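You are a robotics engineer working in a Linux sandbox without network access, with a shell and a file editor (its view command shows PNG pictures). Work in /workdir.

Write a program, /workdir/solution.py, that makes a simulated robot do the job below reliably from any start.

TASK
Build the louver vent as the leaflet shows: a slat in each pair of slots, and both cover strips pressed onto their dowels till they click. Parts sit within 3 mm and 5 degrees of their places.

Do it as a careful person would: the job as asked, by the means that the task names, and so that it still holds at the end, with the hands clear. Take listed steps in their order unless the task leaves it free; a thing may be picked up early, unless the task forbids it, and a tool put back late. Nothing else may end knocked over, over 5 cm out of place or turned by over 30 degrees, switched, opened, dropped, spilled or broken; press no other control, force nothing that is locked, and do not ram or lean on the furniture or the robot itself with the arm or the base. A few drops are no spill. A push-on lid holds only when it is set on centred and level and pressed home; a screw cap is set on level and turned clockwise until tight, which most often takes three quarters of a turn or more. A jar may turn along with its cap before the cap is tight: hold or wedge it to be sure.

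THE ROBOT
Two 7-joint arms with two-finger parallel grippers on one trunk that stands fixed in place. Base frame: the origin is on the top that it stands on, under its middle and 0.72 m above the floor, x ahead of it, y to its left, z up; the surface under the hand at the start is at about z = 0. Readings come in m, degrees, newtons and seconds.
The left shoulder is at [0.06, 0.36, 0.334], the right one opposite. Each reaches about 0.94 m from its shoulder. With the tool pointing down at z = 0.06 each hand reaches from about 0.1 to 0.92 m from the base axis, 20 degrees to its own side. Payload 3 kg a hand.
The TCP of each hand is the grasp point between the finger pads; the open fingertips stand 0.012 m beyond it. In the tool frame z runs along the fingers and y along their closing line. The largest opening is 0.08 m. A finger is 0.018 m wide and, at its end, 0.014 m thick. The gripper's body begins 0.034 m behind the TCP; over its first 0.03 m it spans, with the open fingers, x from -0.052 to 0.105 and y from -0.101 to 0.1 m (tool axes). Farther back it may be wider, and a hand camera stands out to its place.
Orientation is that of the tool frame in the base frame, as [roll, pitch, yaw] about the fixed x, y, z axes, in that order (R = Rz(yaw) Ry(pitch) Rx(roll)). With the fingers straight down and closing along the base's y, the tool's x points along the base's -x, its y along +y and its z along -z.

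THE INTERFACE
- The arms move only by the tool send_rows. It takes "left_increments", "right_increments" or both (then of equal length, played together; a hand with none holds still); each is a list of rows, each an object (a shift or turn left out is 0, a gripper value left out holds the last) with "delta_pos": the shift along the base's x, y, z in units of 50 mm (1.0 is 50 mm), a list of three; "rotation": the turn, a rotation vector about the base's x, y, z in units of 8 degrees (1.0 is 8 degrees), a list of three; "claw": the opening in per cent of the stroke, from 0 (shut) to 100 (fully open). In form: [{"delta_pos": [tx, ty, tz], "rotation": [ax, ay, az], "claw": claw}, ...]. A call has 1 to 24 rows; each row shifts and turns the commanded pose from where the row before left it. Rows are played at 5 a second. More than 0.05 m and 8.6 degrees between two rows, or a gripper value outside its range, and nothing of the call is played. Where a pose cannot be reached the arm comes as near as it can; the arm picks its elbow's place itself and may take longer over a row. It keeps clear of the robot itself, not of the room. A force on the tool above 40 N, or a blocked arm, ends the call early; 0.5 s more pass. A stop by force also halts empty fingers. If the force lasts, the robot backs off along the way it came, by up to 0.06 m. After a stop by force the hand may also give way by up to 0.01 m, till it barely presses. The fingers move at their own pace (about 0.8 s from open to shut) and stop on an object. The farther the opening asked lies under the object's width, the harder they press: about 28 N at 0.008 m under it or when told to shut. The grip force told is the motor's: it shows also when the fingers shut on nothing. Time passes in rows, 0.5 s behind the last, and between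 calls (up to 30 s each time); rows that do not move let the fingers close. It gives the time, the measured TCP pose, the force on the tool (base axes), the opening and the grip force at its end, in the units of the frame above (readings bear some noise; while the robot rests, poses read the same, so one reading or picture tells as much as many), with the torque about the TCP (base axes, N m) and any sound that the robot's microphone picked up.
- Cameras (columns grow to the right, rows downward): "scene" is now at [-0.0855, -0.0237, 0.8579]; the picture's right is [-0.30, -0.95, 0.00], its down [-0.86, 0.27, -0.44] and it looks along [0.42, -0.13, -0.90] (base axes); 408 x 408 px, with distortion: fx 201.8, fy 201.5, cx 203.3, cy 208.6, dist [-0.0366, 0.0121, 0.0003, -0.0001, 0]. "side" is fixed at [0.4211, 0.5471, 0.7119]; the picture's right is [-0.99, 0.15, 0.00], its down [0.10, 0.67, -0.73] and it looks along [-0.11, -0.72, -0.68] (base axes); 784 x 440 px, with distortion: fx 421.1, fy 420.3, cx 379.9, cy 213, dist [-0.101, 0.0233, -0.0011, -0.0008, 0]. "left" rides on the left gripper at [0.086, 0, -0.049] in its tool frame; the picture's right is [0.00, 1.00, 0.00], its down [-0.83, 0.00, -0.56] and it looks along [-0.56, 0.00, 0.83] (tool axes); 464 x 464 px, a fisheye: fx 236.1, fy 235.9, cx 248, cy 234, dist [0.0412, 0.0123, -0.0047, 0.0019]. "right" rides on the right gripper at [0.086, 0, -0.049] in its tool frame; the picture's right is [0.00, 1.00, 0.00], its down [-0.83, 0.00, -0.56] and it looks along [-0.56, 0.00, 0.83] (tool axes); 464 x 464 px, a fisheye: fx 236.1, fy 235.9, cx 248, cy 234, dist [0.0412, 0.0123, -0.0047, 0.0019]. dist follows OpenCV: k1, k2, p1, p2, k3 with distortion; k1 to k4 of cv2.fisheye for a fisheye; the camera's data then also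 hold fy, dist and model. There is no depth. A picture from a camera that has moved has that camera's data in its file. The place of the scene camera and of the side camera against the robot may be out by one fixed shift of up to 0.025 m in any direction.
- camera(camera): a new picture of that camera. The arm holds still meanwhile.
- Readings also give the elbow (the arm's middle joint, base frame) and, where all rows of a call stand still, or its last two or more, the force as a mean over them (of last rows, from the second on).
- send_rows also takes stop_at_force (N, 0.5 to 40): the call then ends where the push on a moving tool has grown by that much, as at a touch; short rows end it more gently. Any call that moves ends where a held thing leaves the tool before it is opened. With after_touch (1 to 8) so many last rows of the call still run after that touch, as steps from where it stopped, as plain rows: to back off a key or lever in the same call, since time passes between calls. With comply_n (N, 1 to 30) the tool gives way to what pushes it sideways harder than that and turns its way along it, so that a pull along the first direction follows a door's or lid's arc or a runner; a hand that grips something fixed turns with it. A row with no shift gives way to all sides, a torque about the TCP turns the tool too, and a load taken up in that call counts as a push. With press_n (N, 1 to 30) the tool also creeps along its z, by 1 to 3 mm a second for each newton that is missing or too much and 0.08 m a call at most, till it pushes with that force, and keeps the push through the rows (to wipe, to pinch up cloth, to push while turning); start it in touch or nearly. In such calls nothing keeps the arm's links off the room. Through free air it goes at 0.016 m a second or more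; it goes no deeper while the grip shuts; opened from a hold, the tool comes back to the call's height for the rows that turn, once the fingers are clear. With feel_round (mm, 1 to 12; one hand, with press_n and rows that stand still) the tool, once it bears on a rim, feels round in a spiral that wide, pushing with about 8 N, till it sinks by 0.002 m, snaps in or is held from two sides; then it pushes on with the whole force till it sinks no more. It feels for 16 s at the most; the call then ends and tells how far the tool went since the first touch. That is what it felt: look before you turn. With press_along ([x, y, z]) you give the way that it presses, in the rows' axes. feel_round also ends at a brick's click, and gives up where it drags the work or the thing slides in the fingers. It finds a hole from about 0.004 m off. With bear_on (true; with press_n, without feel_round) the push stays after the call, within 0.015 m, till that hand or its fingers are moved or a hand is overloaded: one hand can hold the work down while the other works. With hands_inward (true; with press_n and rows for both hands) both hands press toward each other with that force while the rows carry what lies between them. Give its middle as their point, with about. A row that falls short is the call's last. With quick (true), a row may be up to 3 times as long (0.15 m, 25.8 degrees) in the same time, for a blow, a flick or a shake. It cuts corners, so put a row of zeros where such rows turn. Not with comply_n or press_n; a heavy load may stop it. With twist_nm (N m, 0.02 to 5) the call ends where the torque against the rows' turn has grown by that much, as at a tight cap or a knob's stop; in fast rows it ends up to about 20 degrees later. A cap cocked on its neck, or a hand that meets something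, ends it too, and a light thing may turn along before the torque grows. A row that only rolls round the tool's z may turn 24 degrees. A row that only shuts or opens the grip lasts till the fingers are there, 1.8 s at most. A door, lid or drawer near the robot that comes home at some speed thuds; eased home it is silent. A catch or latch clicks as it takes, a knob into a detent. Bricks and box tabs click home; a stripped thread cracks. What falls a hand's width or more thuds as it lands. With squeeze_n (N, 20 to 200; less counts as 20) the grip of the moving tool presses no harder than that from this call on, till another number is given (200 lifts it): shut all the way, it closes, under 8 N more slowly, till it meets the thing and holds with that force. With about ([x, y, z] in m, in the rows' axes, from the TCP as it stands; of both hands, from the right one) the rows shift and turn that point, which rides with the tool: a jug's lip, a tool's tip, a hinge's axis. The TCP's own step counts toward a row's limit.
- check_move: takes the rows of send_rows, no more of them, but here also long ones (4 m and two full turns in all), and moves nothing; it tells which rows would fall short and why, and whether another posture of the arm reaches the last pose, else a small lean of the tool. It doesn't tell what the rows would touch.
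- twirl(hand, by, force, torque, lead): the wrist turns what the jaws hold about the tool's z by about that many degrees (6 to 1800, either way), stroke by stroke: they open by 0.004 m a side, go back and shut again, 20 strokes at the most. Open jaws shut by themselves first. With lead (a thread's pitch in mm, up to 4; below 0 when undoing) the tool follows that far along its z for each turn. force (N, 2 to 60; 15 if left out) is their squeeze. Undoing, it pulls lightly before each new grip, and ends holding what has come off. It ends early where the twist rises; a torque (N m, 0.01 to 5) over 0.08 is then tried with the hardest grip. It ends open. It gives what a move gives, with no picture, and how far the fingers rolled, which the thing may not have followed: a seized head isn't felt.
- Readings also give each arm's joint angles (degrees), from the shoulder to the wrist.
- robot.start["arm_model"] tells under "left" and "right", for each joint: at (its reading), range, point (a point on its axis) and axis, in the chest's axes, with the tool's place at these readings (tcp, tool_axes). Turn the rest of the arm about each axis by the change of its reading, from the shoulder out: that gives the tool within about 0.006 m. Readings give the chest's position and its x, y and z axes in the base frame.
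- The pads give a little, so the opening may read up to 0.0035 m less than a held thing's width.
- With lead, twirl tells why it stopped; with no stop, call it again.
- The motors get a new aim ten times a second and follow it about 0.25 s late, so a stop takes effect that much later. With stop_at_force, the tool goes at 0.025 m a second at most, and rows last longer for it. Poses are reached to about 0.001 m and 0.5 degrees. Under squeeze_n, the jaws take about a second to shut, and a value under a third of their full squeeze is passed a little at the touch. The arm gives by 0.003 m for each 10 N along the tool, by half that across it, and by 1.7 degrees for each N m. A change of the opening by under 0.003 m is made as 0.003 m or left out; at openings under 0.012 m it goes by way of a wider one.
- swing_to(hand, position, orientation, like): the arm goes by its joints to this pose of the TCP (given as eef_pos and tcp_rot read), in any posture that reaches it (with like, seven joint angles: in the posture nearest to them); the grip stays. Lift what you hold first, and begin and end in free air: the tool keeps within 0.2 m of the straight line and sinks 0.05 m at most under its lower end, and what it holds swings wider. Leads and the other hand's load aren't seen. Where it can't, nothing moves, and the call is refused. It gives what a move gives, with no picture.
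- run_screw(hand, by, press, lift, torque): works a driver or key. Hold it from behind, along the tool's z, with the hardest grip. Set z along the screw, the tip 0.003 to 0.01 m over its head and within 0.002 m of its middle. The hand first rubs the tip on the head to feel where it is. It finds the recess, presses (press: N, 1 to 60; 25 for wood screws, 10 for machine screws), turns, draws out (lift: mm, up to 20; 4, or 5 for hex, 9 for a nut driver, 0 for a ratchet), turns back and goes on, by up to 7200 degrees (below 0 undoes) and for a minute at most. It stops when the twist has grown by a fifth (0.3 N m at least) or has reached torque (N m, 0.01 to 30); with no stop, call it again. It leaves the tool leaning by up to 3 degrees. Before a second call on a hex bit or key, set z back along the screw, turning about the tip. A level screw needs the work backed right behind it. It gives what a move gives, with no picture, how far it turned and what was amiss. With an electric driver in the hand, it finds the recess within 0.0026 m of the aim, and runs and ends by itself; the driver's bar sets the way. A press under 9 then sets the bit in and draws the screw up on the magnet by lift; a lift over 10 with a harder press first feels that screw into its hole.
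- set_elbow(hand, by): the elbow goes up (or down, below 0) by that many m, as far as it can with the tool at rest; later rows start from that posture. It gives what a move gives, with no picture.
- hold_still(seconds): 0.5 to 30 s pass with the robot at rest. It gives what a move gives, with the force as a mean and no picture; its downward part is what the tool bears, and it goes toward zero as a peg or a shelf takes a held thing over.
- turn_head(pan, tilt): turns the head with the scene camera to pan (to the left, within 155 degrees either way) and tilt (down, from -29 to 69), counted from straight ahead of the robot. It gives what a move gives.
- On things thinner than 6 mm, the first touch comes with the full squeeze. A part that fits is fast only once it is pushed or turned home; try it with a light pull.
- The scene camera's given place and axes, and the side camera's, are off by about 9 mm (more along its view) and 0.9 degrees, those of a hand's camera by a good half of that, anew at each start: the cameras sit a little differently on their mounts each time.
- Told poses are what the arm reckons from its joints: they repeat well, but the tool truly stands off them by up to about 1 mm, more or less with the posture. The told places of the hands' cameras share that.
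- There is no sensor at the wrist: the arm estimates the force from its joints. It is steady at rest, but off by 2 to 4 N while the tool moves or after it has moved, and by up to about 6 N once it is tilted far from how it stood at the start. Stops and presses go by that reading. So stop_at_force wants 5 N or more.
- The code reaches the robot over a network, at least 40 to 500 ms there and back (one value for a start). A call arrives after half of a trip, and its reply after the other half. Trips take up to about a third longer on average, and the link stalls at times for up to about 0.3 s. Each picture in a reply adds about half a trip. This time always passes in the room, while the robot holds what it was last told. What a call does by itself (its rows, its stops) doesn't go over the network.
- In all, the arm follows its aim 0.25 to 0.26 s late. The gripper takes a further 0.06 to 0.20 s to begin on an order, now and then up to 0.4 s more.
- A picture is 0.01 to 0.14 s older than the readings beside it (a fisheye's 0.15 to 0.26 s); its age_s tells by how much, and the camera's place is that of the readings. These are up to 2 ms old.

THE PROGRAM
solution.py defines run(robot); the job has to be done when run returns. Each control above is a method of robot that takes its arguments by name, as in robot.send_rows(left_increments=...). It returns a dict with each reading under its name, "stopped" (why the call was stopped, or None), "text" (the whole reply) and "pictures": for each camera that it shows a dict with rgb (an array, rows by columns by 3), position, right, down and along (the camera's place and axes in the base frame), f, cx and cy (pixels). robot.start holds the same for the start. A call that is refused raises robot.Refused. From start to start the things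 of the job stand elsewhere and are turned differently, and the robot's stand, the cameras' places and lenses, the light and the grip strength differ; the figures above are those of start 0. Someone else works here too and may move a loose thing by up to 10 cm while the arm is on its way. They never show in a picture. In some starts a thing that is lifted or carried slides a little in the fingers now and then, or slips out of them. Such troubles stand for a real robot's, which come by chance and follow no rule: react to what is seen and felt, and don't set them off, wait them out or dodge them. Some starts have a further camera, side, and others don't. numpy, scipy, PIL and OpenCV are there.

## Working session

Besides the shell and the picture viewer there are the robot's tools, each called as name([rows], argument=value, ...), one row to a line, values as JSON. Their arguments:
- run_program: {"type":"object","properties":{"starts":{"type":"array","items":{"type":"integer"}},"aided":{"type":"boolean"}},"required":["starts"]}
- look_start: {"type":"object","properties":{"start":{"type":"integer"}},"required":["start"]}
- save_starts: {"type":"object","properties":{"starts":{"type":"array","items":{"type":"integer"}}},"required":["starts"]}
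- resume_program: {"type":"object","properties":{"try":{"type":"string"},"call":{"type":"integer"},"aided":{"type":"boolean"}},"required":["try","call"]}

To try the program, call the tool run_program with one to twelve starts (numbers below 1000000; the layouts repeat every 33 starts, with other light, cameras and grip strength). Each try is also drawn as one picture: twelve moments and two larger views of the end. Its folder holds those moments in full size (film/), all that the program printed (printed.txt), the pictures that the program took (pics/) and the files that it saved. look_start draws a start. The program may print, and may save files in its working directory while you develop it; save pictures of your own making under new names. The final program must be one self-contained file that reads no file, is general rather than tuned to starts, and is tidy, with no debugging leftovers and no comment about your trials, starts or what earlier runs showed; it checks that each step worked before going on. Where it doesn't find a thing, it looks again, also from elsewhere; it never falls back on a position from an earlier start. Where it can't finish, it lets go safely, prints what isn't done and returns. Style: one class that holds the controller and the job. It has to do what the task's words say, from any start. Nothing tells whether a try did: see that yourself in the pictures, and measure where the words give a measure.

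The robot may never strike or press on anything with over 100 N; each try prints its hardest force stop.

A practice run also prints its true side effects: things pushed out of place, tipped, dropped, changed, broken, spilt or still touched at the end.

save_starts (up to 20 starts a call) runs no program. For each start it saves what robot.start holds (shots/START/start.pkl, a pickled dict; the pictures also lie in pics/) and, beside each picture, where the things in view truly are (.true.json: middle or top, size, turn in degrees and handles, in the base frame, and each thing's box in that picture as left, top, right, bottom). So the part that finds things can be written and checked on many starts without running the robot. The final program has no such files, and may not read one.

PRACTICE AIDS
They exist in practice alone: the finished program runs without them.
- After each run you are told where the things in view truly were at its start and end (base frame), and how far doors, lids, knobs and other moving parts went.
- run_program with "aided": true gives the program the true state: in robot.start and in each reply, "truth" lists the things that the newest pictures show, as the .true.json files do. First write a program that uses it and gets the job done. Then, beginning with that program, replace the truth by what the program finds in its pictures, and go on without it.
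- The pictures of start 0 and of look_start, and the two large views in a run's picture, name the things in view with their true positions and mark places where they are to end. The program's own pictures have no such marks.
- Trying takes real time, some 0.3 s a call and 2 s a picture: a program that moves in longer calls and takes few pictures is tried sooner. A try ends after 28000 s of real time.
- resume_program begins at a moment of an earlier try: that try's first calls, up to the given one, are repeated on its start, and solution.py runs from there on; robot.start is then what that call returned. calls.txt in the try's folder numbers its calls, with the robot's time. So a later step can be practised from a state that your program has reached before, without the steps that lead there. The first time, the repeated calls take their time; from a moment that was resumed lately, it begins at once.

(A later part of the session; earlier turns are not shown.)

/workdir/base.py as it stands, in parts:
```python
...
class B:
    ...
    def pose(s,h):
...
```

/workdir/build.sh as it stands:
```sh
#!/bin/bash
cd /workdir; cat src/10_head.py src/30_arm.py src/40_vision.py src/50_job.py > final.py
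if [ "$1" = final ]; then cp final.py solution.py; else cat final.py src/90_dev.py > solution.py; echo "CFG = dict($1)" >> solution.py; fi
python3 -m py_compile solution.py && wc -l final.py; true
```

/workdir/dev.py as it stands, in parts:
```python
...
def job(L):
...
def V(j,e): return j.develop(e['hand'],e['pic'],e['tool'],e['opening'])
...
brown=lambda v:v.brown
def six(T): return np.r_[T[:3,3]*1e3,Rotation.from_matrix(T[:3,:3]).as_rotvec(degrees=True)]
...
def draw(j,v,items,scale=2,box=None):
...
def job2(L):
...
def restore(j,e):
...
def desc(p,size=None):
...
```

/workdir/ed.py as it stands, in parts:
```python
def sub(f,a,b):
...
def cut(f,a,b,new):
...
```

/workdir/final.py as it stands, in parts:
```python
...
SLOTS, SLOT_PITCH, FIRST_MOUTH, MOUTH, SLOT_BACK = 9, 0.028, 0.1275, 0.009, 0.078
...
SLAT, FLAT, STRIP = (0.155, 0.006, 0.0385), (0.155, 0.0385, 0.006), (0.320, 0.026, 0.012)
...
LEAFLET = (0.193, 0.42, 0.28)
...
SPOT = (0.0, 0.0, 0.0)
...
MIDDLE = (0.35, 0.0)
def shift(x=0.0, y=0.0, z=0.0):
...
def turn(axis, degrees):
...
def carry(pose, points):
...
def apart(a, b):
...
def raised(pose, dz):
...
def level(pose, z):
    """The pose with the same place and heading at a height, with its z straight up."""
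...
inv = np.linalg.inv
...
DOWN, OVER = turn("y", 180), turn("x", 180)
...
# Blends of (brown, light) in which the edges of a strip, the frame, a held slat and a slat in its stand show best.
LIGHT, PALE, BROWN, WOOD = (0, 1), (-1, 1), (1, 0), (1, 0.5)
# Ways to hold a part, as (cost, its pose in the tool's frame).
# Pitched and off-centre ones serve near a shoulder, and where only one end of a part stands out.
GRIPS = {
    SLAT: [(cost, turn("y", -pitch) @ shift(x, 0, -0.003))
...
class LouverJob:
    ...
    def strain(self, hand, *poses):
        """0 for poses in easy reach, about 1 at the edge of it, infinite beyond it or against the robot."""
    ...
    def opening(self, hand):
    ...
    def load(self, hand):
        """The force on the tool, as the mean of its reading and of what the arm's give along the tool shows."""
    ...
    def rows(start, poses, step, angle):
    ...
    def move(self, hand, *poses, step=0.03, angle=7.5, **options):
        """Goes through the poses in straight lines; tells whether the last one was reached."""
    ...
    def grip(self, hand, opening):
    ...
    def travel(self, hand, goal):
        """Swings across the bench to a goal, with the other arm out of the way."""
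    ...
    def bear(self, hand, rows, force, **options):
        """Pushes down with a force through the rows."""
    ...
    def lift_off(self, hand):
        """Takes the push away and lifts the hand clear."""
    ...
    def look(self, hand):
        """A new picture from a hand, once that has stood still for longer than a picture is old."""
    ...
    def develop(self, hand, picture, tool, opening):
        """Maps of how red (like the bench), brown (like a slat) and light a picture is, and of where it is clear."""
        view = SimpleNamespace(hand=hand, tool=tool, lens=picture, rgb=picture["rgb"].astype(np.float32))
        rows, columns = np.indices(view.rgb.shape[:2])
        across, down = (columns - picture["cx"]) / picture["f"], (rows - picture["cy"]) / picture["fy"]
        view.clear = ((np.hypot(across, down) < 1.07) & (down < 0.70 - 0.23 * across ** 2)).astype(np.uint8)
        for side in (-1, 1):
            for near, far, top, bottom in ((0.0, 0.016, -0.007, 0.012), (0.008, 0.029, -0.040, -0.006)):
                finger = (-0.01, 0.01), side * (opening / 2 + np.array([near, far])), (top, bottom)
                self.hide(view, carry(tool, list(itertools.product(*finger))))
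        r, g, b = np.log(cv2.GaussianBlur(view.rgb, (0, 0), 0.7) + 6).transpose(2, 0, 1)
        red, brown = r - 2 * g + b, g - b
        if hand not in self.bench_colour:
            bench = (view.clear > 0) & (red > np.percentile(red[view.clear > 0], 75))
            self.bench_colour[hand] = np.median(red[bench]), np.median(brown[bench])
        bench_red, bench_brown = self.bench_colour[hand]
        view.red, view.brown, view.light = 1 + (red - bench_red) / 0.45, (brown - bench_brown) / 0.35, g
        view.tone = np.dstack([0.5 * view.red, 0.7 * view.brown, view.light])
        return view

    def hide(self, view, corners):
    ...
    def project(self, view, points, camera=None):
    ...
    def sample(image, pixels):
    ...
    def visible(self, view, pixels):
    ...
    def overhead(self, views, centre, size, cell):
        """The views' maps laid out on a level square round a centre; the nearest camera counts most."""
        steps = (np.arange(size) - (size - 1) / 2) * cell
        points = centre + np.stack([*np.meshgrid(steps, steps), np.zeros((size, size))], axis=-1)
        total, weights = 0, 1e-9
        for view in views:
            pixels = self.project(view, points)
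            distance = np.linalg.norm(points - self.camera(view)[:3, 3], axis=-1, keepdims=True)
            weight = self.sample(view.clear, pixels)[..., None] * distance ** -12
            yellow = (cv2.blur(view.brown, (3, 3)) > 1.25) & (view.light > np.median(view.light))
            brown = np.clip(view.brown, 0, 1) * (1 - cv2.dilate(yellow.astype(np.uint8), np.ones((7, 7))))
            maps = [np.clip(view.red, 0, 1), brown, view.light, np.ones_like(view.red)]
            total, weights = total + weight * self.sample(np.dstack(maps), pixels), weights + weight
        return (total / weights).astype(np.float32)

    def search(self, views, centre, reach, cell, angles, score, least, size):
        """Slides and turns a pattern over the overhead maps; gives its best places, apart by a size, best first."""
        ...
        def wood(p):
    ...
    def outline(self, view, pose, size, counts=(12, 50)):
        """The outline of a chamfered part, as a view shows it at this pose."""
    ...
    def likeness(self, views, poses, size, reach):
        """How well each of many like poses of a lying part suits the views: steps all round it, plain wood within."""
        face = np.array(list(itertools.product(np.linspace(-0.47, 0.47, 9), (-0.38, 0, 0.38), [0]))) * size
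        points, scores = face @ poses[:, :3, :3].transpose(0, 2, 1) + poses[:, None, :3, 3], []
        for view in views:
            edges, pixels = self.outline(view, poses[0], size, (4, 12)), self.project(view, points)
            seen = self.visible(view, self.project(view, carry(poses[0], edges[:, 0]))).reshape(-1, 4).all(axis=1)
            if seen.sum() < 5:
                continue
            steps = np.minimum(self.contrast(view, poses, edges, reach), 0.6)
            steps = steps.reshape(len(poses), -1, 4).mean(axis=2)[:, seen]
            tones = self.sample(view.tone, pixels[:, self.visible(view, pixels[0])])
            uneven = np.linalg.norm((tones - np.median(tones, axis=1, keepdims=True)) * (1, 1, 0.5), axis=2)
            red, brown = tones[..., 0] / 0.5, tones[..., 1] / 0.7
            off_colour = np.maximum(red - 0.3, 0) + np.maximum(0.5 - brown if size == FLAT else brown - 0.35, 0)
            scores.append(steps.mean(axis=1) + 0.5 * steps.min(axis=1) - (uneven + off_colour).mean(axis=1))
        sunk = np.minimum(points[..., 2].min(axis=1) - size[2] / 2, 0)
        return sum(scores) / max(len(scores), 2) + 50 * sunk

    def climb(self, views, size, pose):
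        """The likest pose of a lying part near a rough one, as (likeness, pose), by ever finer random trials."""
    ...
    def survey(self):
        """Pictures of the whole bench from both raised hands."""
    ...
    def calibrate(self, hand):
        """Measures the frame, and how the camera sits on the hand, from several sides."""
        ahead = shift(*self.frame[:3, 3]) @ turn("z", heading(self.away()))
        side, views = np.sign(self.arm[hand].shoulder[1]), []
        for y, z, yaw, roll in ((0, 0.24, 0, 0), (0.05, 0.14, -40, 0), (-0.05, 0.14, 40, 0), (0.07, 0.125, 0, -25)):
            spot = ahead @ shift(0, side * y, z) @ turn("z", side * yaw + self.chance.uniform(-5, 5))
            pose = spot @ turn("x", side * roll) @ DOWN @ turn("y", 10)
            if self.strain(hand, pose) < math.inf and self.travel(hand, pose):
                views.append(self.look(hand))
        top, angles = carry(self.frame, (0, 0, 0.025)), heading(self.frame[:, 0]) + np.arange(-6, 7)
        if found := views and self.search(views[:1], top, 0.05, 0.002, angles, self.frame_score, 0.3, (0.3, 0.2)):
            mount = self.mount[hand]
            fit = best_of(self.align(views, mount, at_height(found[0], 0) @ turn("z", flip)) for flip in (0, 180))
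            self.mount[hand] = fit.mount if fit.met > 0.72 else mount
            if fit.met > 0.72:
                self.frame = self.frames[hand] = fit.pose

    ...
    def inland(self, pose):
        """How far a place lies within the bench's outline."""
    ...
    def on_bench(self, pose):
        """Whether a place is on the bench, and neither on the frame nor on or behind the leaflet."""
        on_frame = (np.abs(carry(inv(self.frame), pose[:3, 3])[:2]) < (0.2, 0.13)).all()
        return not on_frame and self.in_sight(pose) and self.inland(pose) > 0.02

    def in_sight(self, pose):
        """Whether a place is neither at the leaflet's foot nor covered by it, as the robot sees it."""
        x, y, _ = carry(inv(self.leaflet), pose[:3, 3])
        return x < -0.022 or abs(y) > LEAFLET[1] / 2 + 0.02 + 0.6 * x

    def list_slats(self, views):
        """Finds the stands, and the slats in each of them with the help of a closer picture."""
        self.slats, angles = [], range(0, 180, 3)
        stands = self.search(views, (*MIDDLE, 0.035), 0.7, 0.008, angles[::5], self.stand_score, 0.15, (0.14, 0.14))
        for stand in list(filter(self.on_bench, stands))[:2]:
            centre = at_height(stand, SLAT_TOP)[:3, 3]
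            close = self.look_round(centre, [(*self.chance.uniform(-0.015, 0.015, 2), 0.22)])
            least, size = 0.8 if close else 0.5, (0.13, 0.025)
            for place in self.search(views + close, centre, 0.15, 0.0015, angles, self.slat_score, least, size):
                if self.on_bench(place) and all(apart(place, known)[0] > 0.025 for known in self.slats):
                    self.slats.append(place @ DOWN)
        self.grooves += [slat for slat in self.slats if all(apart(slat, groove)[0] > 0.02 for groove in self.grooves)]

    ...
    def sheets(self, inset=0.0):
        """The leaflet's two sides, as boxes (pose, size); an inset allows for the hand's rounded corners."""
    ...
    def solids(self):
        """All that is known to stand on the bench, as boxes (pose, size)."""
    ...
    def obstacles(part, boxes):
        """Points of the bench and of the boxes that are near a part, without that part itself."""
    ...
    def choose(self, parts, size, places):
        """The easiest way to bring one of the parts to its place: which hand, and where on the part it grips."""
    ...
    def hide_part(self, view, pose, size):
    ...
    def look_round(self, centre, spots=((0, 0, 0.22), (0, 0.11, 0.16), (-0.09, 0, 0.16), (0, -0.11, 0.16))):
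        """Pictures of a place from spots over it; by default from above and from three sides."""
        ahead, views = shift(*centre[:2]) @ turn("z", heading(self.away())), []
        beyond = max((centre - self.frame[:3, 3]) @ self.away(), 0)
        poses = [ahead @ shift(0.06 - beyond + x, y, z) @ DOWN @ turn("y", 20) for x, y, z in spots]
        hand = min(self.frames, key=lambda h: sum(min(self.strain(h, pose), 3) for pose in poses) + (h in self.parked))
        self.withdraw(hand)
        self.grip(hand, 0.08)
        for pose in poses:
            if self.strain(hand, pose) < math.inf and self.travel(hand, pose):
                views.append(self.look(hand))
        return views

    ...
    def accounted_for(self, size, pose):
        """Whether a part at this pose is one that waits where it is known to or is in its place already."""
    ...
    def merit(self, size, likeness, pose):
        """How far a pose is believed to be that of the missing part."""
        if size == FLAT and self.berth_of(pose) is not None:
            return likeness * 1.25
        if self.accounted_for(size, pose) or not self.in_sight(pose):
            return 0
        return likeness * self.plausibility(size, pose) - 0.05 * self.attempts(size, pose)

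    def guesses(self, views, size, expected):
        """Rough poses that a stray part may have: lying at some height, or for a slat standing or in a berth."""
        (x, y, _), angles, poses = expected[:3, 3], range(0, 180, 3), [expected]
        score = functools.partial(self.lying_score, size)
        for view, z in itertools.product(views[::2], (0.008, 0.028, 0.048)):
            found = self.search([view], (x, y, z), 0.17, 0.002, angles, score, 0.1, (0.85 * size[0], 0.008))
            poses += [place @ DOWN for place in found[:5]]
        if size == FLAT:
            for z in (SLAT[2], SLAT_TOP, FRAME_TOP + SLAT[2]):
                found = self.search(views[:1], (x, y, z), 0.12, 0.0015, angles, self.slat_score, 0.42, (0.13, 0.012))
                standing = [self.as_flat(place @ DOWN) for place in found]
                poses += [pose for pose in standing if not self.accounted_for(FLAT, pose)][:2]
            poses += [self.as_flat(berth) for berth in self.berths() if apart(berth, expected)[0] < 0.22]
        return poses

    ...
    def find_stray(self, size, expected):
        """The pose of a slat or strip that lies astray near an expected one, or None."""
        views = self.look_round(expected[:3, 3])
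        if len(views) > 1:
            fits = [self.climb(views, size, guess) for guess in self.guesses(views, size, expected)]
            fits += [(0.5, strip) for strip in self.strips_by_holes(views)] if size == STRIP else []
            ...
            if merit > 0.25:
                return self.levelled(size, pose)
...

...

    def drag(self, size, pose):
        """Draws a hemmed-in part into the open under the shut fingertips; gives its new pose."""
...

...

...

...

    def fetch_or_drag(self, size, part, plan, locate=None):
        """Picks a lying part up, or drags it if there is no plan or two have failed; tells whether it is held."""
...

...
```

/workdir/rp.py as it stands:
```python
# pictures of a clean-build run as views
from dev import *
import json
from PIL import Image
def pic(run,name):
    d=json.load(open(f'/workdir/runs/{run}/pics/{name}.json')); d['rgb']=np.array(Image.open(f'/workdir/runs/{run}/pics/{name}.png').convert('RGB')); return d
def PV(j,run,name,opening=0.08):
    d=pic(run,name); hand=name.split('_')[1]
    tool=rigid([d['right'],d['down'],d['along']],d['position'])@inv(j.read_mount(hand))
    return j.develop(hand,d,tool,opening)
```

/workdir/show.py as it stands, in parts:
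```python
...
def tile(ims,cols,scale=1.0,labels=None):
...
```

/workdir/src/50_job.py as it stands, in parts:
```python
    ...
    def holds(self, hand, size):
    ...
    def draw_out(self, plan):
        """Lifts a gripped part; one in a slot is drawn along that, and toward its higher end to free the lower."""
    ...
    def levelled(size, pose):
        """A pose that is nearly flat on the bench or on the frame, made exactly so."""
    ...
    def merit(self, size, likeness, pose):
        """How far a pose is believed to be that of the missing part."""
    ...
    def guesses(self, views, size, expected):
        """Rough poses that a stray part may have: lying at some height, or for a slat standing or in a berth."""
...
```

View /workdir/v/a.png

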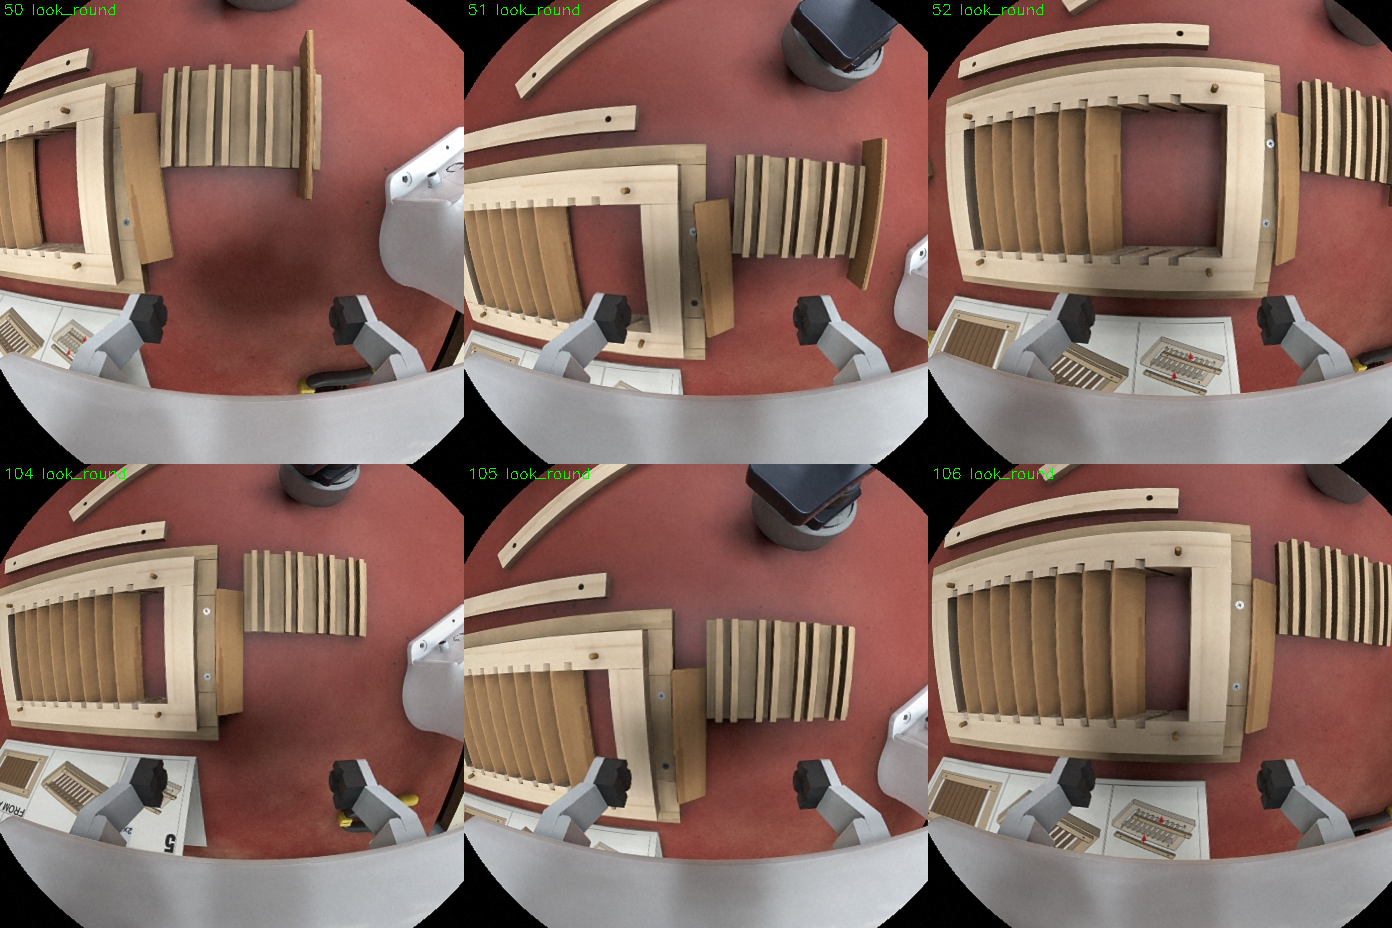

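```bash
cd /workdir && cat ed.py && cat > e80.py <<'E'
from ed import *
sub(H,'''LIGHT, PALE, BROWN, WOOD = (0, 1), (-1, 1), (1, 0), (1, 0.5)
''','''LIGHT, PALE, BROWN, WOOD = (0, 1), (-1, 1), (1, 0), (1, 0.5)
# What is browner than this is a yellow tool, not wood.
YELLOW = 1.25
''')
sub(V,'(cv2.blur(view.brown, (3, 3)) > 1.25)','(cv2.blur(view.brown, (3, 3)) > YELLOW)')
sub(V,'''            off_colour = np.maximum(red - 0.3, 0) + np.maximum(0.5 - brown if size == FLAT else brown - 0.35, 0)
''','''            wood = (0.5, YELLOW) if size == FLAT else (None, 0.35)
            off_colour = np.maximum(red - 0.3, 0) + np.abs(brown - np.clip(brown, *wood))
''')
sub(J,'''        """Whether a place is on the bench, and neither on the frame nor on or behind the leaflet."""
        on_frame = (np.abs(carry(inv(self.frame), pose[:3, 3])[:2]) < (0.2, 0.13)).all()
        return not on_frame and self.in_sight(pose) and self.inland(pose) > 0.02

    def in_sight(self, pose):
        """Whether a place is neither at the leaflet's foot nor covered by it, as the robot sees it."""
        x, y, _ = carry(inv(self.leaflet), pose[:3, 3])
        return x < -0.022 or abs(y) > LEAFLET[1] / 2 + 0.02 + 0.6 * x
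''','''        """Whether a place is on the bench, and neither on the frame nor on or behind the leaflet."""
        on_frame = (np.abs(carry(inv(self.frame), pose[:3, 3])[:2]) < (0.2, 0.13)).all()
        x, y, _ = carry(inv(self.leaflet), pose[:3, 3])
        in_sight = x < -0.022 or abs(y) > LEAFLET[1] / 2 + 0.02 + 0.6 * x
        return in_sight and not on_frame and self.inland(pose) > 0.02

    def past_leaflet(self, views):
        """The views with the leaflet, whose drawings show slats and strips, marked as not clear."""
        sheet = self.sheets()[0][0] @ turn("z", 90)
        for view, height in itertools.product(views, np.arange(0.004, LEAFLET[2] - 0.01, 0.02)):
            self.hide_part(view, sheet @ shift(z=height), (LEAFLET[1] - 0.01, 0, 0.02))
        return views
''')
sub(J,'''            if self.strain(hand, pose) < math.inf and self.travel(hand, pose):
                views.append(self.look(hand))
        return views
''','''            if self.inland(pose) > 0.06 and self.strain(hand, pose) < math.inf and self.travel(hand, pose):
                views.append(self.look(hand))
        return views
''')
sub(J,'if self.accounted_for(size, pose) or not self.in_sight(pose):','if self.accounted_for(size, pose) or self.inland(pose) < 0:')
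sub(J,'''        views = self.look_round(expected[:3, 3])
        if len(views) > 1:''','''        views = self.past_leaflet(self.look_round(expected[:3, 3]))
        if len(views) > 1:''')
sub(J,'''        score = functools.partial(self.lying_score, size)
        for place in self.search(self.survey(), (*MIDDLE, 0.02), 0.7, 0.005, range(0, 180, 5), score, 0.05, (0.1, 0.1)):
            fresh = all(np.linalg.norm((place - other)[:2, 3]) > 0.06 for other in self.searched)
            if fresh and self.in_sight(place) and self.inland(place) > 0:
''','''        views, score = self.past_leaflet(self.survey()), functools.partial(self.lying_score, size)
        for place in self.search(views, (*MIDDLE, 0.02), 0.7, 0.005, range(0, 180, 5), score, 0.05, (0.1, 0.1)):
            fresh = all(np.linalg.norm((place - other)[:2, 3]) > 0.06 for other in self.searched)
            if fresh and self.inland(place) > 0:
''')
cut(J,'    def drag(self, size, pose):','    def fetch_or_drag(','''    def ways_out(self, size, pose):
        """Shifts that may take a hemmed-in part into the open, the best first; those tried in vain come late."""
        centre, half = pose @ shift(z=size[2] / 2), np.divide(size, 2)
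        points = self.obstacles(pose, self.solids())
        points = points[points[:, 2] > 0.003]
        tall = [(0, 0, 0), *(arm.shoulder for arm in self.arm.values())]
        tall = np.r_[tall, carry(self.leaflet, [(0.1, -0.17, 0), (0.1, 0, 0), (0.1, 0.17, 0)])]

        def cost(way):
            passing = (carry(inv(shift(*share * way) @ centre), points) for share in np.linspace(0.2, 1, 5))
            struck = sum((np.abs(local) < half - 0.001).all(axis=1).sum() for local in passing)
            end = shift(*way) @ centre
            x, y, _ = carry(inv(level(end, 0)), points).T
            beside = [np.sum((np.abs(x - s * half[0]) < 0.025) & (np.abs(y) < half[1] + 0.025)) for s in (-0.7, 0.7)]
            nearness = np.sum(np.linalg.norm((tall - end[:3, 3])[:, :2], axis=1) ** -2)
            failures = sum(apart(shift(*way) @ pose, goal)[0] < 0.02 for goal in self.dragged_to)
            awkward = failures + 5 * (self.inland(end) < 0.08) + np.linalg.norm(way)
            return 3 * struck + min(beside) + 0.2 * max(beside) + nearness + 100 * awkward

        along = level(pose, 0)[:3, 0]
        ways = [carry(turn("z", angle), reach * along) for angle in range(0, 360, 30) for reach in (0.045, 0.09)]
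        return sorted(ways, key=cost)

    def drag(self, size, pose):
        """Moves a hemmed-in part with the shut fingertips, which push its end or bear on its top; gives its new pose."""
        top, end = level(pose, pose[2, 3]) @ OVER, size[0] / 2 + 0.02

        def plan_for(spots, way):
            def ends(_, spot):
                off_middle = apart(spot, top)[0] / size[0]
                return [(5 * off_middle, shift(*way) @ spot @ turn("z", flip)) for flip in (0, 180)]
            return self.choose(spots, SPOT, ends)

        for way in self.ways_out(size, pose)[:8]:
            along = way @ top[:3, 0] / np.linalg.norm(way)
            behind = pose @ shift(-along * end, 0, size[2] / 2)
            behind = shift(*behind[:2, 3], max(behind[2, 3] - 0.003 - 0.012 * abs(pose[2, 1]), 0)) @ level(pose, 0) @ OVER
            push = abs(along) > 0.99 and plan_for([behind], way)
            if plan := push or plan_for([top @ shift(share * size[0]) for share in (0, -0.16, 0.16, -0.4, 0.4)], way):
                break
        else:
            return pose
        return pose

''')
E
echo
```

```text
def sub(f,a,b):
    s=open(f).read()
    if s.count(a)!=1: print('!! SUB FAILED',f,s.count(a),a[:70]); return
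    open(f,'w').write(s.replace(a,b))
def cut(f,a,b,new):
    s=open(f).read()
    if s.count(a)!=1 or b not in s[s.index(a):]: print('!! CUT FAILED',f,s.count(a),a[:70]); return
    i=s.index(a); k=s.index(b,i); open(f,'w').write(s[:i]+new+s[k:])
H,A,V,J,D=['/workdir/src/'+n+'.py' for n in ('10_head','30_arm','40_vision','50_job','90_dev')]
```

```bash
cd /workdir && diff -q src/50_job.py src_bak13/50_job.py; python3 - <<'E'
s=open('e80.py').read()
i=s.index('    def drag(self, size, pose):\n        """Moves a hemmed-in')
s=s[:i]+'''    def drag(self, size, pose):
        """Moves a hemmed-in part with the shut fingertips, behind its end or on its top; gives its new pose."""
        top = level(pose, pose[2, 3]) @ OVER

        def ends(way, _, spot):
            off_middle = apart(spot, top)[0] / size[0]
            cost = 0 if off_middle > 0.5 else 0.5 + 5 * off_middle
            return [(cost, shift(*way) @ spot @ turn("z", flip)) for flip in (0, 180)]

        for way in self.ways_out(size, pose)[:5]:
            spots = [top @ shift(share * size[0]) for share in (0, -0.16, 0.16, -0.4, 0.4)]
            if abs(along := way @ top[:3, 0] / np.linalg.norm(way)) > 0.99:
                behind = pose @ shift(-along * (size[0] / 2 + 0.02), 0, size[2] / 2)
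                spots.append(level(behind, behind[2, 3] - size[2] / 2) @ OVER)
            if plan := self.choose(spots, SPOT, functools.partial(ends, way)):
                self.slide(plan, way)
                self.dragged_to.append(shift(*way) @ pose)
                return self.dragged_to[-1]
        return pose

    def slide(self, plan, way):
        """Sets the shut fingertips down on a spot and slides them along a way, as far as that goes easily."""
        hand = plan.hand
        self.barred.append((hand, plan.grasp))
        self.grip(hand, 0)
        if self.travel(hand, raised(plan.grasp, 0.02)):
            if self.move(hand, raised(plan.grasp, -0.008), step=0.003, stop_at_force=6):
                self.move(hand, shift(*way) @ self.aim[hand], step=0.004, stop_at_force=12)
            else:
                self.bear(hand, self.rows(plan.grasp, [shift(*way) @ plan.grasp], 0.004, 1), 6, stop_at_force=18)
            self.lift_off(hand)

\'\'\')
sub(A,"self.lost, self.put_off, self.barred, self.searched, self.tried = None, [], [], [], []","self.lost, self.put_off, self.searched = None, [], []\\n        self.barred, self.tried, self.dragged_to = [], [], []")
sub(J,"self.barred, self.tried = [], []","self.barred, self.tried, self.dragged_to = [], [], []")
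sub(J,"if self.opening(hand) > 0.003 and self.draw_out(plan) and self.holds(hand, size):","shut = not self.state[\\"stopped\\"] and self.opening(hand) > 0.003\\n            if shut and self.draw_out(plan) and self.holds(hand, size):")
sub(J,"range(SLOTS + 30)","range(SLOTS + 45)")
'''
open('e80.py','w').write(s)
E
python3 e80.py && ./build.sh 'limit=2400' && python3 lint.py && cat > q72.py <<'E'
from rp import *
L=load('057_start184'); j=job2(L)
e=[e for e in L if len(e['world']['empty'])==3][0]; restore(j,e); j.slats=[s for s in j.slats if s[1,3]<0]
R='056_start184'; ims=[]
for names,exp in ((('267_left','273_left','277_left','281_left'),(0.583,0.261,0.05)),(('684_right','689_right','693_right','698_right'),(0.73,-0.5,0.02)),(('783_right','788_right','792_right','796_right'),(0.73,-0.5,0.02))):
    views=j.past_leaflet([PV(j,R,n) for n in names]); ims+=[draw(j,v,[],1) for v in views[::3]]
    fits=[j.climb(views,FLAT,g) for g in j.guesses(views,FLAT,shift(*exp)@DOWN)]
    for l,p in sorted(fits,key=lambda f:-f[0])[:2]: print(f'{l:.2f}',desc(p),'merit %.2f'%j.merit(FLAT,l,p))
    if exp[1]>0:
        p=j.levelled(FLAT,max(fits,key=lambda f:f[0])[1]); plan=j.choose([p],FLAT,j.flat_places)
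        print('plan',plan and (plan.hand,plan.cost,six(plan.grasp),six(plan.grip)),'ways',np.round(np.array(j.ways_out(FLAT,p)[:4])*1e3).tolist())
out('a',tile(ims,3))
for run,ks in (('055_start122',(107,111,123)),('055_start127',(52,103)),('055_start113',(48,127,139)),('055_start115',(28,97))):
    L=load(run); j=job2(L)
    for k in ks:
        restore(j,L[k]); p=L[k]['stray'][2]; t=time.time()
        j.slide=lambda plan,way: print('   ',plan.hand,'%.2f'%plan.cost,'spot',np.round(carry(inv(p),plan.part[:3,3])*1e3),'way',np.round(way*1e3))
        print(run,k,desc(p),np.round(np.array(j.ways_out(FLAT,p)[:3])[:,:2]*1e3).tolist()); j.dragged_to=[]; j.drag(FLAT,p); print('    %.1fs'%(time.time()-t))
E
python3 q72.py
```

```text
1519 final.py
unknown attrs set() unused methods {'run', '__init__'}
unused top [] long 0
0.75 [643.4,201.9,6.8] yaw22.5 pitch0.2 roll1.9 merit 0.75
0.75 [643.0,201.6,7.4] yaw22.4 pitch0.5 roll2.4 merit 0.75
plan None ways [[55.0, 71.0, 0.0], [27.0, 36.0, 0.0], [83.0, 34.0, 0.0], [6.0, 45.0, 0.0]]
-0.48 [725.0,-512.7,13.1] yaw2.1 pitch-6.1 roll-7.3 merit -0.48
0.38 [703.1,-519.2,16.9] yaw-77.5 pitch1.4 roll-38.9 merit 0.38
0.37 [669.4,-513.6,56.7] yaw-79.6 pitch4.2 roll-48.1 merit 0.26
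055_start122 107 [457.9,283.9,3.0] yaw3.4 pitch0.0 roll0.0 [[-90.0, -5.0], [-45.0, -3.0], [40.0, -20.0]]
    right 0.68 spot [-0.  0.  0.] way [-90.  -5.   0.]
    0.1s
055_start122 111 [460.9,246.5,3.0] yaw2.3 pitch0.0 roll0.0 [[-40.0, 21.0], [-24.0, 38.0], [38.0, 24.0]]
    right 0.59 spot [0. 0. 0.] way [-40.  21.   0.]
    0.1s
055_start122 123 [486.9,259.0,3.0] yaw8.7 pitch0.0 roll0.0 [[-42.0, 16.0], [-84.0, 33.0], [16.0, 42.0]]
    left 0.59 spot [0. 0. 0.] way [-42.  16.   0.]
    0.1s
055_start127 52 [258.7,94.6,16.2] yaw50.1 pitch2.9 roll-37.5 [[58.0, 69.0], [15.0, 89.0], [8.0, 44.0]]
    right 0.18 spot [97.  2.  5.] way [58. 69.  0.]
    0.1s
055_start127 103 [259.8,99.8,13.7] yaw45.6 pitch0.3 roll-40.6 [[22.0, 87.0], [11.0, 44.0], [-63.0, -64.0]]
    right 0.18 spot [97.  2.  5.] way [63. 64.  0.]
    0.1s
055_start113 48 [426.0,-319.2,3.0] yaw3.3 pitch0.0 roll0.0 [[40.0, -20.0], [-45.0, -3.0], [80.0, -40.0]]
    right 0.59 spot [0. 0. 0.] way [ 40. -20.   0.]
    0.1s
055_start113 127 [436.0,-295.8,14.5] yaw-0.2 pitch0.3 roll39.2 [[78.0, -45.0], [-23.0, -39.0], [-78.0, -45.0]]
    right 0.69 spot [ 0. -0.  0.] way [ 78. -45.   0.]
    0.1s
055_start113 139 [465.5,-323.2,3.0] yaw0.3 pitch0.0 roll0.0 [[78.0, -45.0], [-90.0, -0.0], [45.0, -78.0]]
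    right 0.68 spot [-0.  0.  0.] way [ 78. -45.   0.]
    0.1s
055_start115 28 [443.3,-178.3,32.5] yaw17.3 pitch14.6 roll-39.7 [[-13.0, 43.0], [-27.0, 86.0], [-66.0, 61.0]]
    right 0.59 spot [ 0.  0. -0.] way [-13.  43.   0.]
    0.1s
055_start115 97 [443.3,-311.8,3.0] yaw2.6 pitch0.0 roll0.0 [[-76.0, -48.0], [-38.0, -24.0], [-90.0, -4.0]]
    left 0.68 spot [-0.  0.  0.] way [-76. -48.   0.]
    0.1s
```

View /workdir/v/a.png

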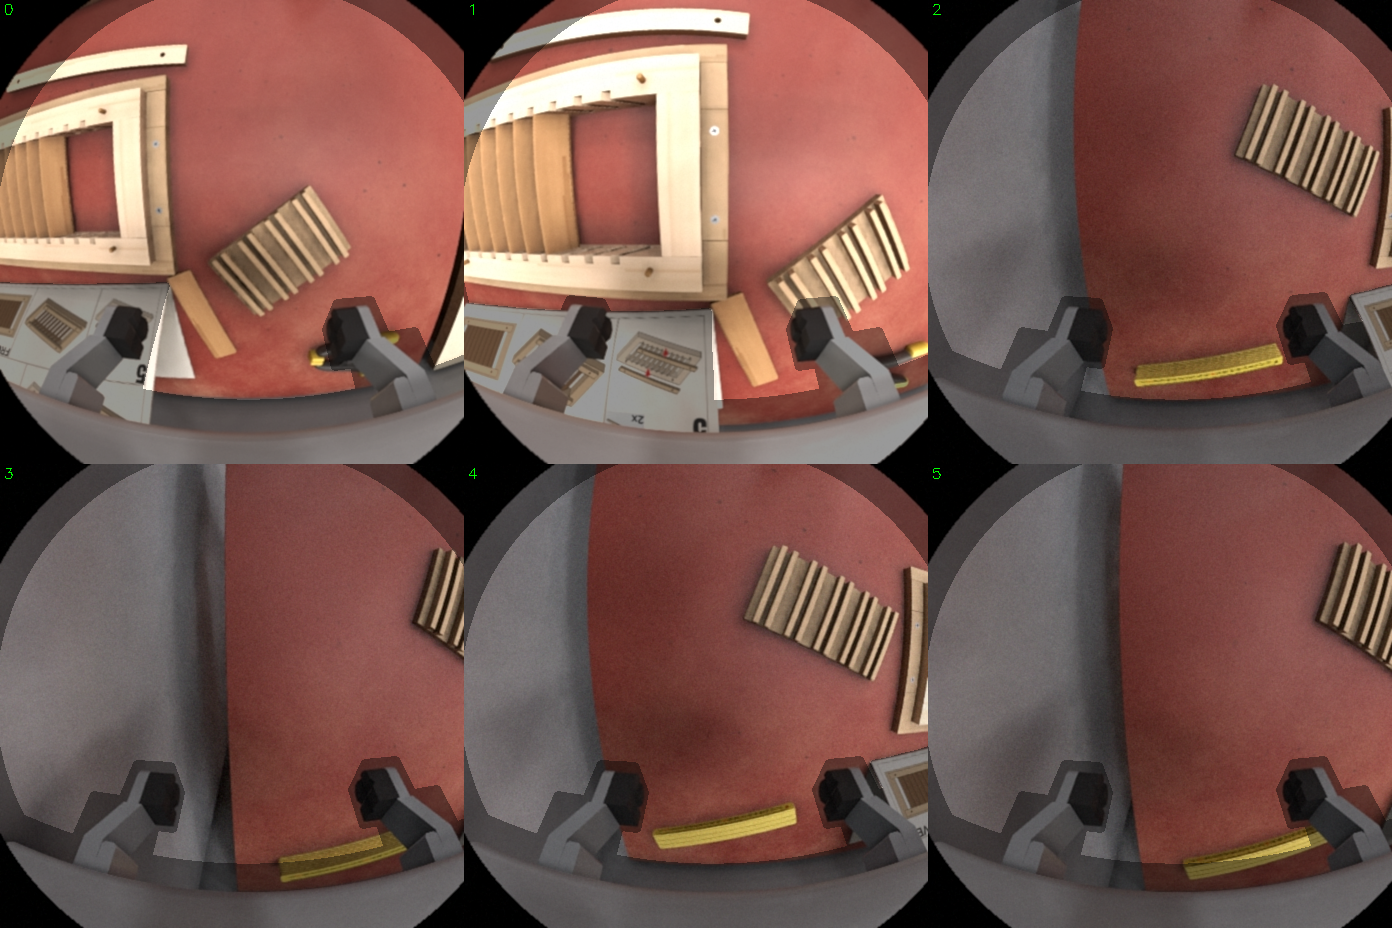

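```bash
cd /workdir && cat > q73.py <<'E'
from rp import *
# colours of the folding rule in the survey pictures of many runs, and of the tipped one
L=load('057_start184'); j=job2(L)
v=PV(j,'056_start184','783_right'); px=j.project(v,[(0.715,-0.52,0.017),(0.71,-0.5,0.017),(0.72,-0.55,0.017)])[None]
print('tipped',j.sample(v.brown,px),j.sample(v.red,px))
rows=[]
for d in sorted(glob.glob('runs/05[04]*/log.pkl')):
    run=d.split('/')[1]; L=load(run); j=job(L); v=j.views[1]
    m=(v.clear>0)&(cv2.blur(v.brown,(3,3))>1.1)&(v.light>np.median(v.light))
    n,lab,st,_=cv2.connectedComponentsWithStats(m.astype(np.uint8))
    if n>1:
        k=1+st[1:,4].argmax()
        if st[k,4]>60: print(run,st[k,4],'brown %.2f red %.2f'%(np.median(v.brown[lab==k]),np.median(v.red[lab==k])))
E
python3 q73.py
```

```text
tipped [[2.78 2.92 2.84]] [[-1.99 -2.06 -2.02]]
050_start124 548 brown 1.96 red -1.52
050_start125 388 brown 2.02 red -1.57
050_start126 595 brown 1.94 red -1.47
050_start127 394 brown 1.81 red -1.41
050_start128 821 brown 1.84 red -1.33
050_start129 395 brown 1.94 red -1.50
050_start130 749 brown 1.94 red -1.41
050_start131 583 brown 1.94 red -1.50
050_start132 345 brown 1.82 red -1.42
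050_start147 647 brown 1.98 red -1.46
050_start148 307 brown 1.96 red -1.57
050_start160 467 brown 1.84 red -1.48
054_start165 301 brown 1.96 red -1.58
054_start166 813 brown 1.89 red -1.37
054_start167 504 brown 1.94 red -1.50
054_start168 711 brown 1.88 red -1.36
054_start169 668 brown 1.87 red -1.40
054_start170 760 brown 1.91 red -1.39
054_start171 538 brown 1.92 red -1.49
054_start172 736 brown 1.90 red -1.36
054_start173 337 brown 1.98 red -1.52
054_start174 254 brown 1.97 red -1.52
054_start175 220 brown 1.99 red -1.56
054_start180 670 brown 1.95 red -1.44
```

```bash
cd /workdir && cat > q74.py <<'E'
from rp import *
L=load('057_start184'); j=job2(L)
e=[e for e in L if len(e['world']['empty'])==3][0]; restore(j,e)
views=j.past_leaflet([PV(j,'056_start184',n) for n in ('783_right','788_right','792_right','796_right')])
fits=[j.climb(views,FLAT,g) for g in j.guesses(views,FLAT,shift(0.73,-0.5,0.02)@DOWN)]
l,p=max(fits,key=lambda f:f[0]); print(l,desc(p))
face=np.array(list(itertools.product(np.linspace(-0.47,0.47,9),(-0.38,0,0.38),[0])))*FLAT
for v in views:
    px=j.project(v,carry(p,face)); print(j.likeness([v],p[None],FLAT,1.4)*2,j.visible(v,px).sum(),np.round(j.sample(v.brown,px[None])[0],1))
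out('a',tile([draw(j,v,[(j.outline(v,p,FLAT),p)],3,(100,280,400,440)) for v in views],2,0.75))
E
python3 q74.py
```

```text
0.3930751752534562 [662.5,-513.5,64.1] yaw-77.4 pitch1.9 roll-48.1
[0.79] 27 [1.2 1.2 1.1 1.2 1.2 1.1 1.2 1.2 1.1 1.3 1.2 1.1 1.2 1.3 1.3 1.2 1.2 1.1 1.3 1.2 1.  1.2 1.3 1.2 1.3 1.2 1.4]
[0.] 13 [ 2.8  2.5  3.2  2.5  2.8  2.8  2.8  2.6  2.8  3.   2.8  3.1  2.7  2.6  2.6 -0.   2.2  2.9 -0.2 -0.3 -0.1 -0.3 -0.3 -0.2 -0.3 -0.3 -0.3]
[0.] 0 [ 0.4  1.5  1.6 -0.2  0.9  1.6 -0.3  0.2  1.3 -0.2 -0.2  0.9 -0.2 -0.2  0.1 -0.2 -0.3 -0.2 -0.3 -0.2 -0.3 -0.3 -0.2 -0.3 -0.3 -0.2 -0.2]
[0.] 13 [-0.4 -0.4 -0.4 -0.3  1.   1.9  1.6  1.5  1.8  1.7  1.5  1.7  1.7  1.5  1.7  1.7  1.6  1.7  1.7  1.7  1.7  1.7  1.6  1.6  1.8  1.6  1.6]
```

View /workdir/v/a.png

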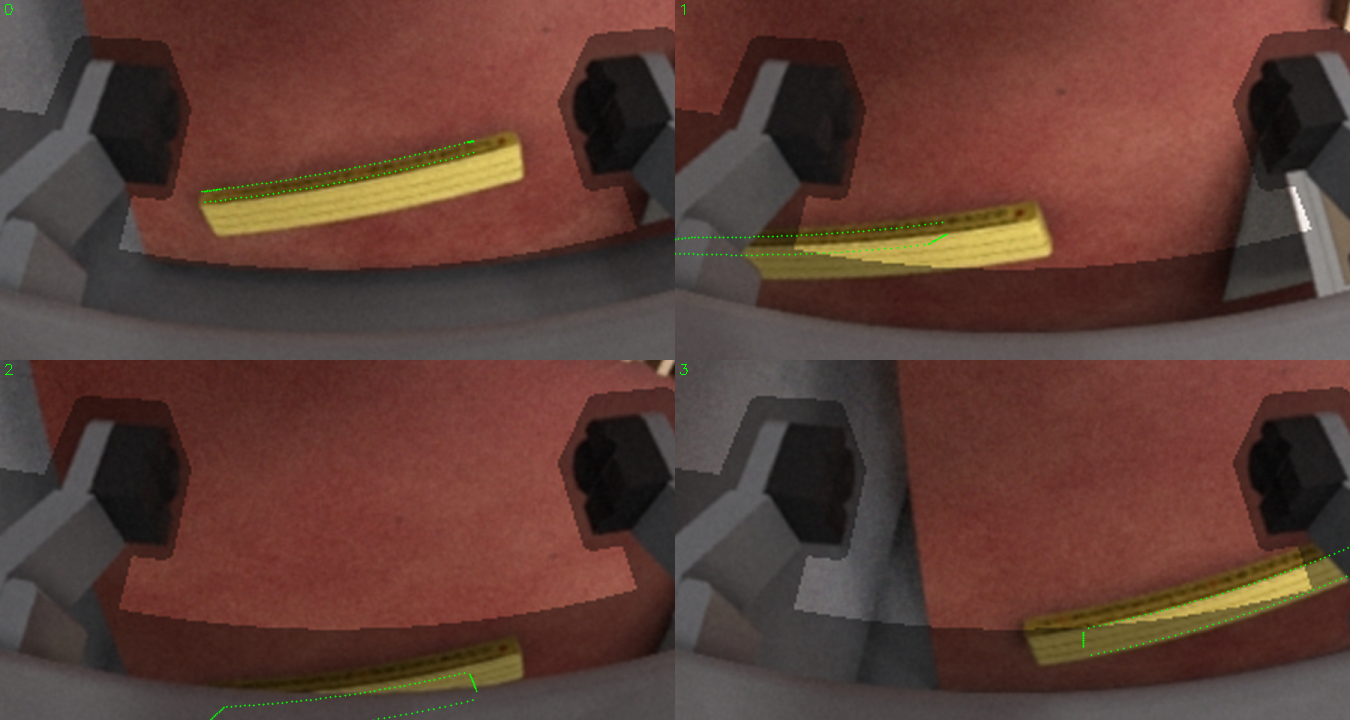

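```bash
cd /workdir && cat > e81.py <<'E'
from ed import *
sub(H,'''# What is browner than this is a yellow tool, not wood.
YELLOW = 1.25
''','')
sub(V,'''            yellow = (cv2.blur(view.brown, (3, 3)) > YELLOW) & (view.light > np.median(view.light))
            brown = np.clip(view.brown, 0, 1) * (1 - cv2.dilate(yellow.astype(np.uint8), np.ones((7, 7))))
''','''            brown = np.clip(view.brown, 0, 1) * (1 - cv2.dilate(view.yellow, np.ones((7, 7))))
''')
sub(V,'''        view.tone = np.dstack([0.5 * view.red, 0.7 * view.brown, view.light])
''','''        view.tone = np.dstack([0.5 * view.red, 0.7 * view.brown, view.light])
        view.yellow = ((cv2.blur(view.brown, (3, 3)) > 1.25) & (view.light > np.median(view.light))).astype(np.uint8)
''')
sub(V,'''"""Maps of how red (like the bench), brown (like a slat) and light a picture is, and of where it is clear."""''','''"""Maps of how red (like the bench), brown (like a slat), light and yellow a picture is, and where clear."""''')
sub(V,'wood = (0.5, YELLOW) if','wood = (0.5, 1.25) if')
cut(J,'    def past_leaflet(self, views):','    def list_slats(','''    def without_decoys(self, views):
        """The views with what is not to be taken for a part marked as not clear: yellow tools and the leaflet."""
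        sheet = self.sheets()[0][0] @ turn("z", 90)
        for view in views:
            view.clear *= 1 - cv2.dilate(cv2.erode(view.yellow, np.ones((3, 3))), np.ones((21, 21)))
            for height in np.arange(0.004, LEAFLET[2] - 0.01, 0.02):
                self.hide_part(view, sheet @ shift(z=height), (LEAFLET[1] - 0.01, 0, 0.02))
        return views

''')
s=open(J).read().replace('past_leaflet','without_decoys'); open(J,'w').write(s)
sub(J,'''        poses = [ahead @ shift(0.06 - beyond + x, y, z) @ DOWN @ turn("y", 20) for x, y, z in spots]
''','''        pitch = np.interp(beyond, (0.12, 0.2), (20, 0))
        poses = [ahead @ shift(0.06 - beyond + x, y, z) @ DOWN @ turn("y", pitch) for x, y, z in spots]
''')
cut(J,'        def cost(way):','    def drag(self','''        def cost(way, angle):
            passing = (carry(inv(shift(*share * way) @ centre), points) for share in np.linspace(0.2, 1, 5))
            struck = sum((np.abs(local) < half - (0.003, 0.003, 0.001)).all(axis=1).sum() for local in passing)
            end = shift(*way) @ centre
            x, y, _ = carry(inv(level(end, 0)), points).T
            beside = [np.sum((np.abs(x - s * half[0]) < 0.025) & (np.abs(y) < half[1] + 0.025)) for s in (-0.7, 0.7)]
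            nearness = np.sum(np.linalg.norm((tall - end[:3, 3])[:, :2], axis=1) ** -2)
            failures = sum(apart(shift(*way) @ pose, goal)[0] < 0.02 for goal in self.dragged_to)
            awkward = failures + 5 * (self.inland(end) < 0.08) + 0.15 * bool(angle % 180) + np.linalg.norm(way)
            return 3 * struck + min(beside) + 0.2 * max(beside) + nearness + 100 * awkward

        along = level(pose, 0)[:3, 0]
        ways = [(carry(turn("z", a), reach * along), a) for a in range(0, 360, 30) for reach in (0.045, 0.09)]
        return [way for way, _ in sorted(ways, key=lambda item: cost(*item))]

''')
E
python3 e81.py && ./build.sh 'limit=2400' && python3 lint.py && sed -i 's/past_leaflet/without_decoys/' q72.py q74.py && python3 q72.py && cat > q75.py <<'E'
from dev import *
import pickle
# do the masks hide real stray slats?
face=np.array(list(itertools.product(np.linspace(-0.45,0.45,9),(-0.4,0,0.4),[0])))*FLAT
rows=pickle.load(open('strayc.pkl','rb')); last=None; n=0
for run,k,*_ in [r for r in rows if r[0][:3]>='049']:
    if run!=last: L=load(run); j=job2(L); last=run
    p=L[k]['stray'][2]; lost=[]
    for e in L[k-3:k+1]:
        if e['tag']!='look_round': continue
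        v=V(j,e); px=j.project(v,carry(p,face)); a=j.visible(v,px).sum(); j.without_decoys([v]); lost.append(int(a-j.visible(v,px).sum()))
    n+=1
    if max(lost)>0: print(run,k,desc(p),lost)
print(n)
E
timeout 500 python3 q75.py
```

```text
1520 final.py
unknown attrs set() unused methods {'__init__', 'run'}
unused top [] long 0
0.75 [643.4,201.9,6.8] yaw22.5 pitch0.2 roll1.9 merit 0.75
0.75 [643.0,201.6,7.4] yaw22.4 pitch0.5 roll2.4 merit 0.75
plan None ways [[55.0, 71.0, 0.0], [83.0, 34.0, 0.0], [27.0, 36.0, 0.0], [6.0, 45.0, 0.0]]
0.00 [736.1,-503.1,19.2] yaw-2.1 pitch-3.2 roll11.9 merit 0.00
0.00 [725.6,-495.4,19.3] yaw5.3 pitch4.8 roll4.5 merit 0.00
055_start122 107 [457.9,283.9,3.0] yaw3.4 pitch0.0 roll0.0 [[-90.0, -5.0], [-45.0, -3.0], [45.0, 3.0]]
    right 0.68 spot [-0.  0.  0.] way [-90.  -5.   0.]
    0.1s
055_start122 111 [460.9,246.5,3.0] yaw2.3 pitch0.0 roll0.0 [[-40.0, 21.0], [-24.0, 38.0], [38.0, 24.0]]
    right 0.59 spot [0. 0. 0.] way [-40.  21.   0.]
    0.1s
055_start122 123 [486.9,259.0,3.0] yaw8.7 pitch0.0 roll0.0 [[-42.0, 16.0], [-44.0, -7.0], [-84.0, 33.0]]
    left 0.59 spot [0. 0. 0.] way [-42.  16.   0.]
    0.1s
055_start127 52 [258.7,94.6,16.2] yaw50.1 pitch2.9 roll-37.5 [[58.0, 69.0], [15.0, 89.0], [8.0, 44.0]]
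    right 0.18 spot [97.  2.  5.] way [58. 69.  0.]
    0.1s
055_start127 103 [259.8,99.8,13.7] yaw45.6 pitch0.3 roll-40.6 [[22.0, 87.0], [11.0, 44.0], [-63.0, -64.0]]
    right 0.18 spot [97.  2.  5.] way [63. 64.  0.]
    0.1s
055_start113 48 [426.0,-319.2,3.0] yaw3.3 pitch0.0 roll0.0 [[-45.0, -3.0], [-90.0, -5.0], [40.0, -20.0]]
    right 0.16 spot [-97.   0.   6.] way [-45.  -3.   0.]
    0.1s
055_start113 127 [436.0,-295.8,14.5] yaw-0.2 pitch0.3 roll39.2 [[78.0, -45.0], [22.0, -39.0], [-23.0, -39.0]]
    right 0.69 spot [ 0. -0.  0.] way [ 78. -45.   0.]
    0.1s
055_start113 139 [465.5,-323.2,3.0] yaw0.3 pitch0.0 roll0.0 [[-90.0, -0.0], [78.0, -45.0], [90.0, 0.0]]
    right 0.18 spot [-98.   0.   6.] way [-90.  -0.   0.]
    0.1s
055_start115 28 [443.3,-178.3,32.5] yaw17.3 pitch14.6 roll-39.7 [[-13.0, 43.0], [-27.0, 86.0], [-66.0, 61.0]]
    right 0.59 spot [ 0.  0. -0.] way [-13.  43.   0.]
    0.1s
055_start115 97 [443.3,-311.8,3.0] yaw2.6 pitch0.0 roll0.0 [[-90.0, -4.0], [-76.0, -48.0], [-38.0, -24.0]]
    right 0.77 spot [-98.   0.   6.] way [-90.  -4.   0.]
    0.2s
055_start122 131 [549.6,134.5,51.6] yaw-89.1 pitch-0.2 roll-49.9 [0, 0, 9, 0]
109
```

```bash
cd /workdir && python3 res.py 055_start127 104 'limit=700'
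```

```text
1520 final.py
resume 055_start127 call ['780', '1047.3', 's', 'send_rows'] look_round
```

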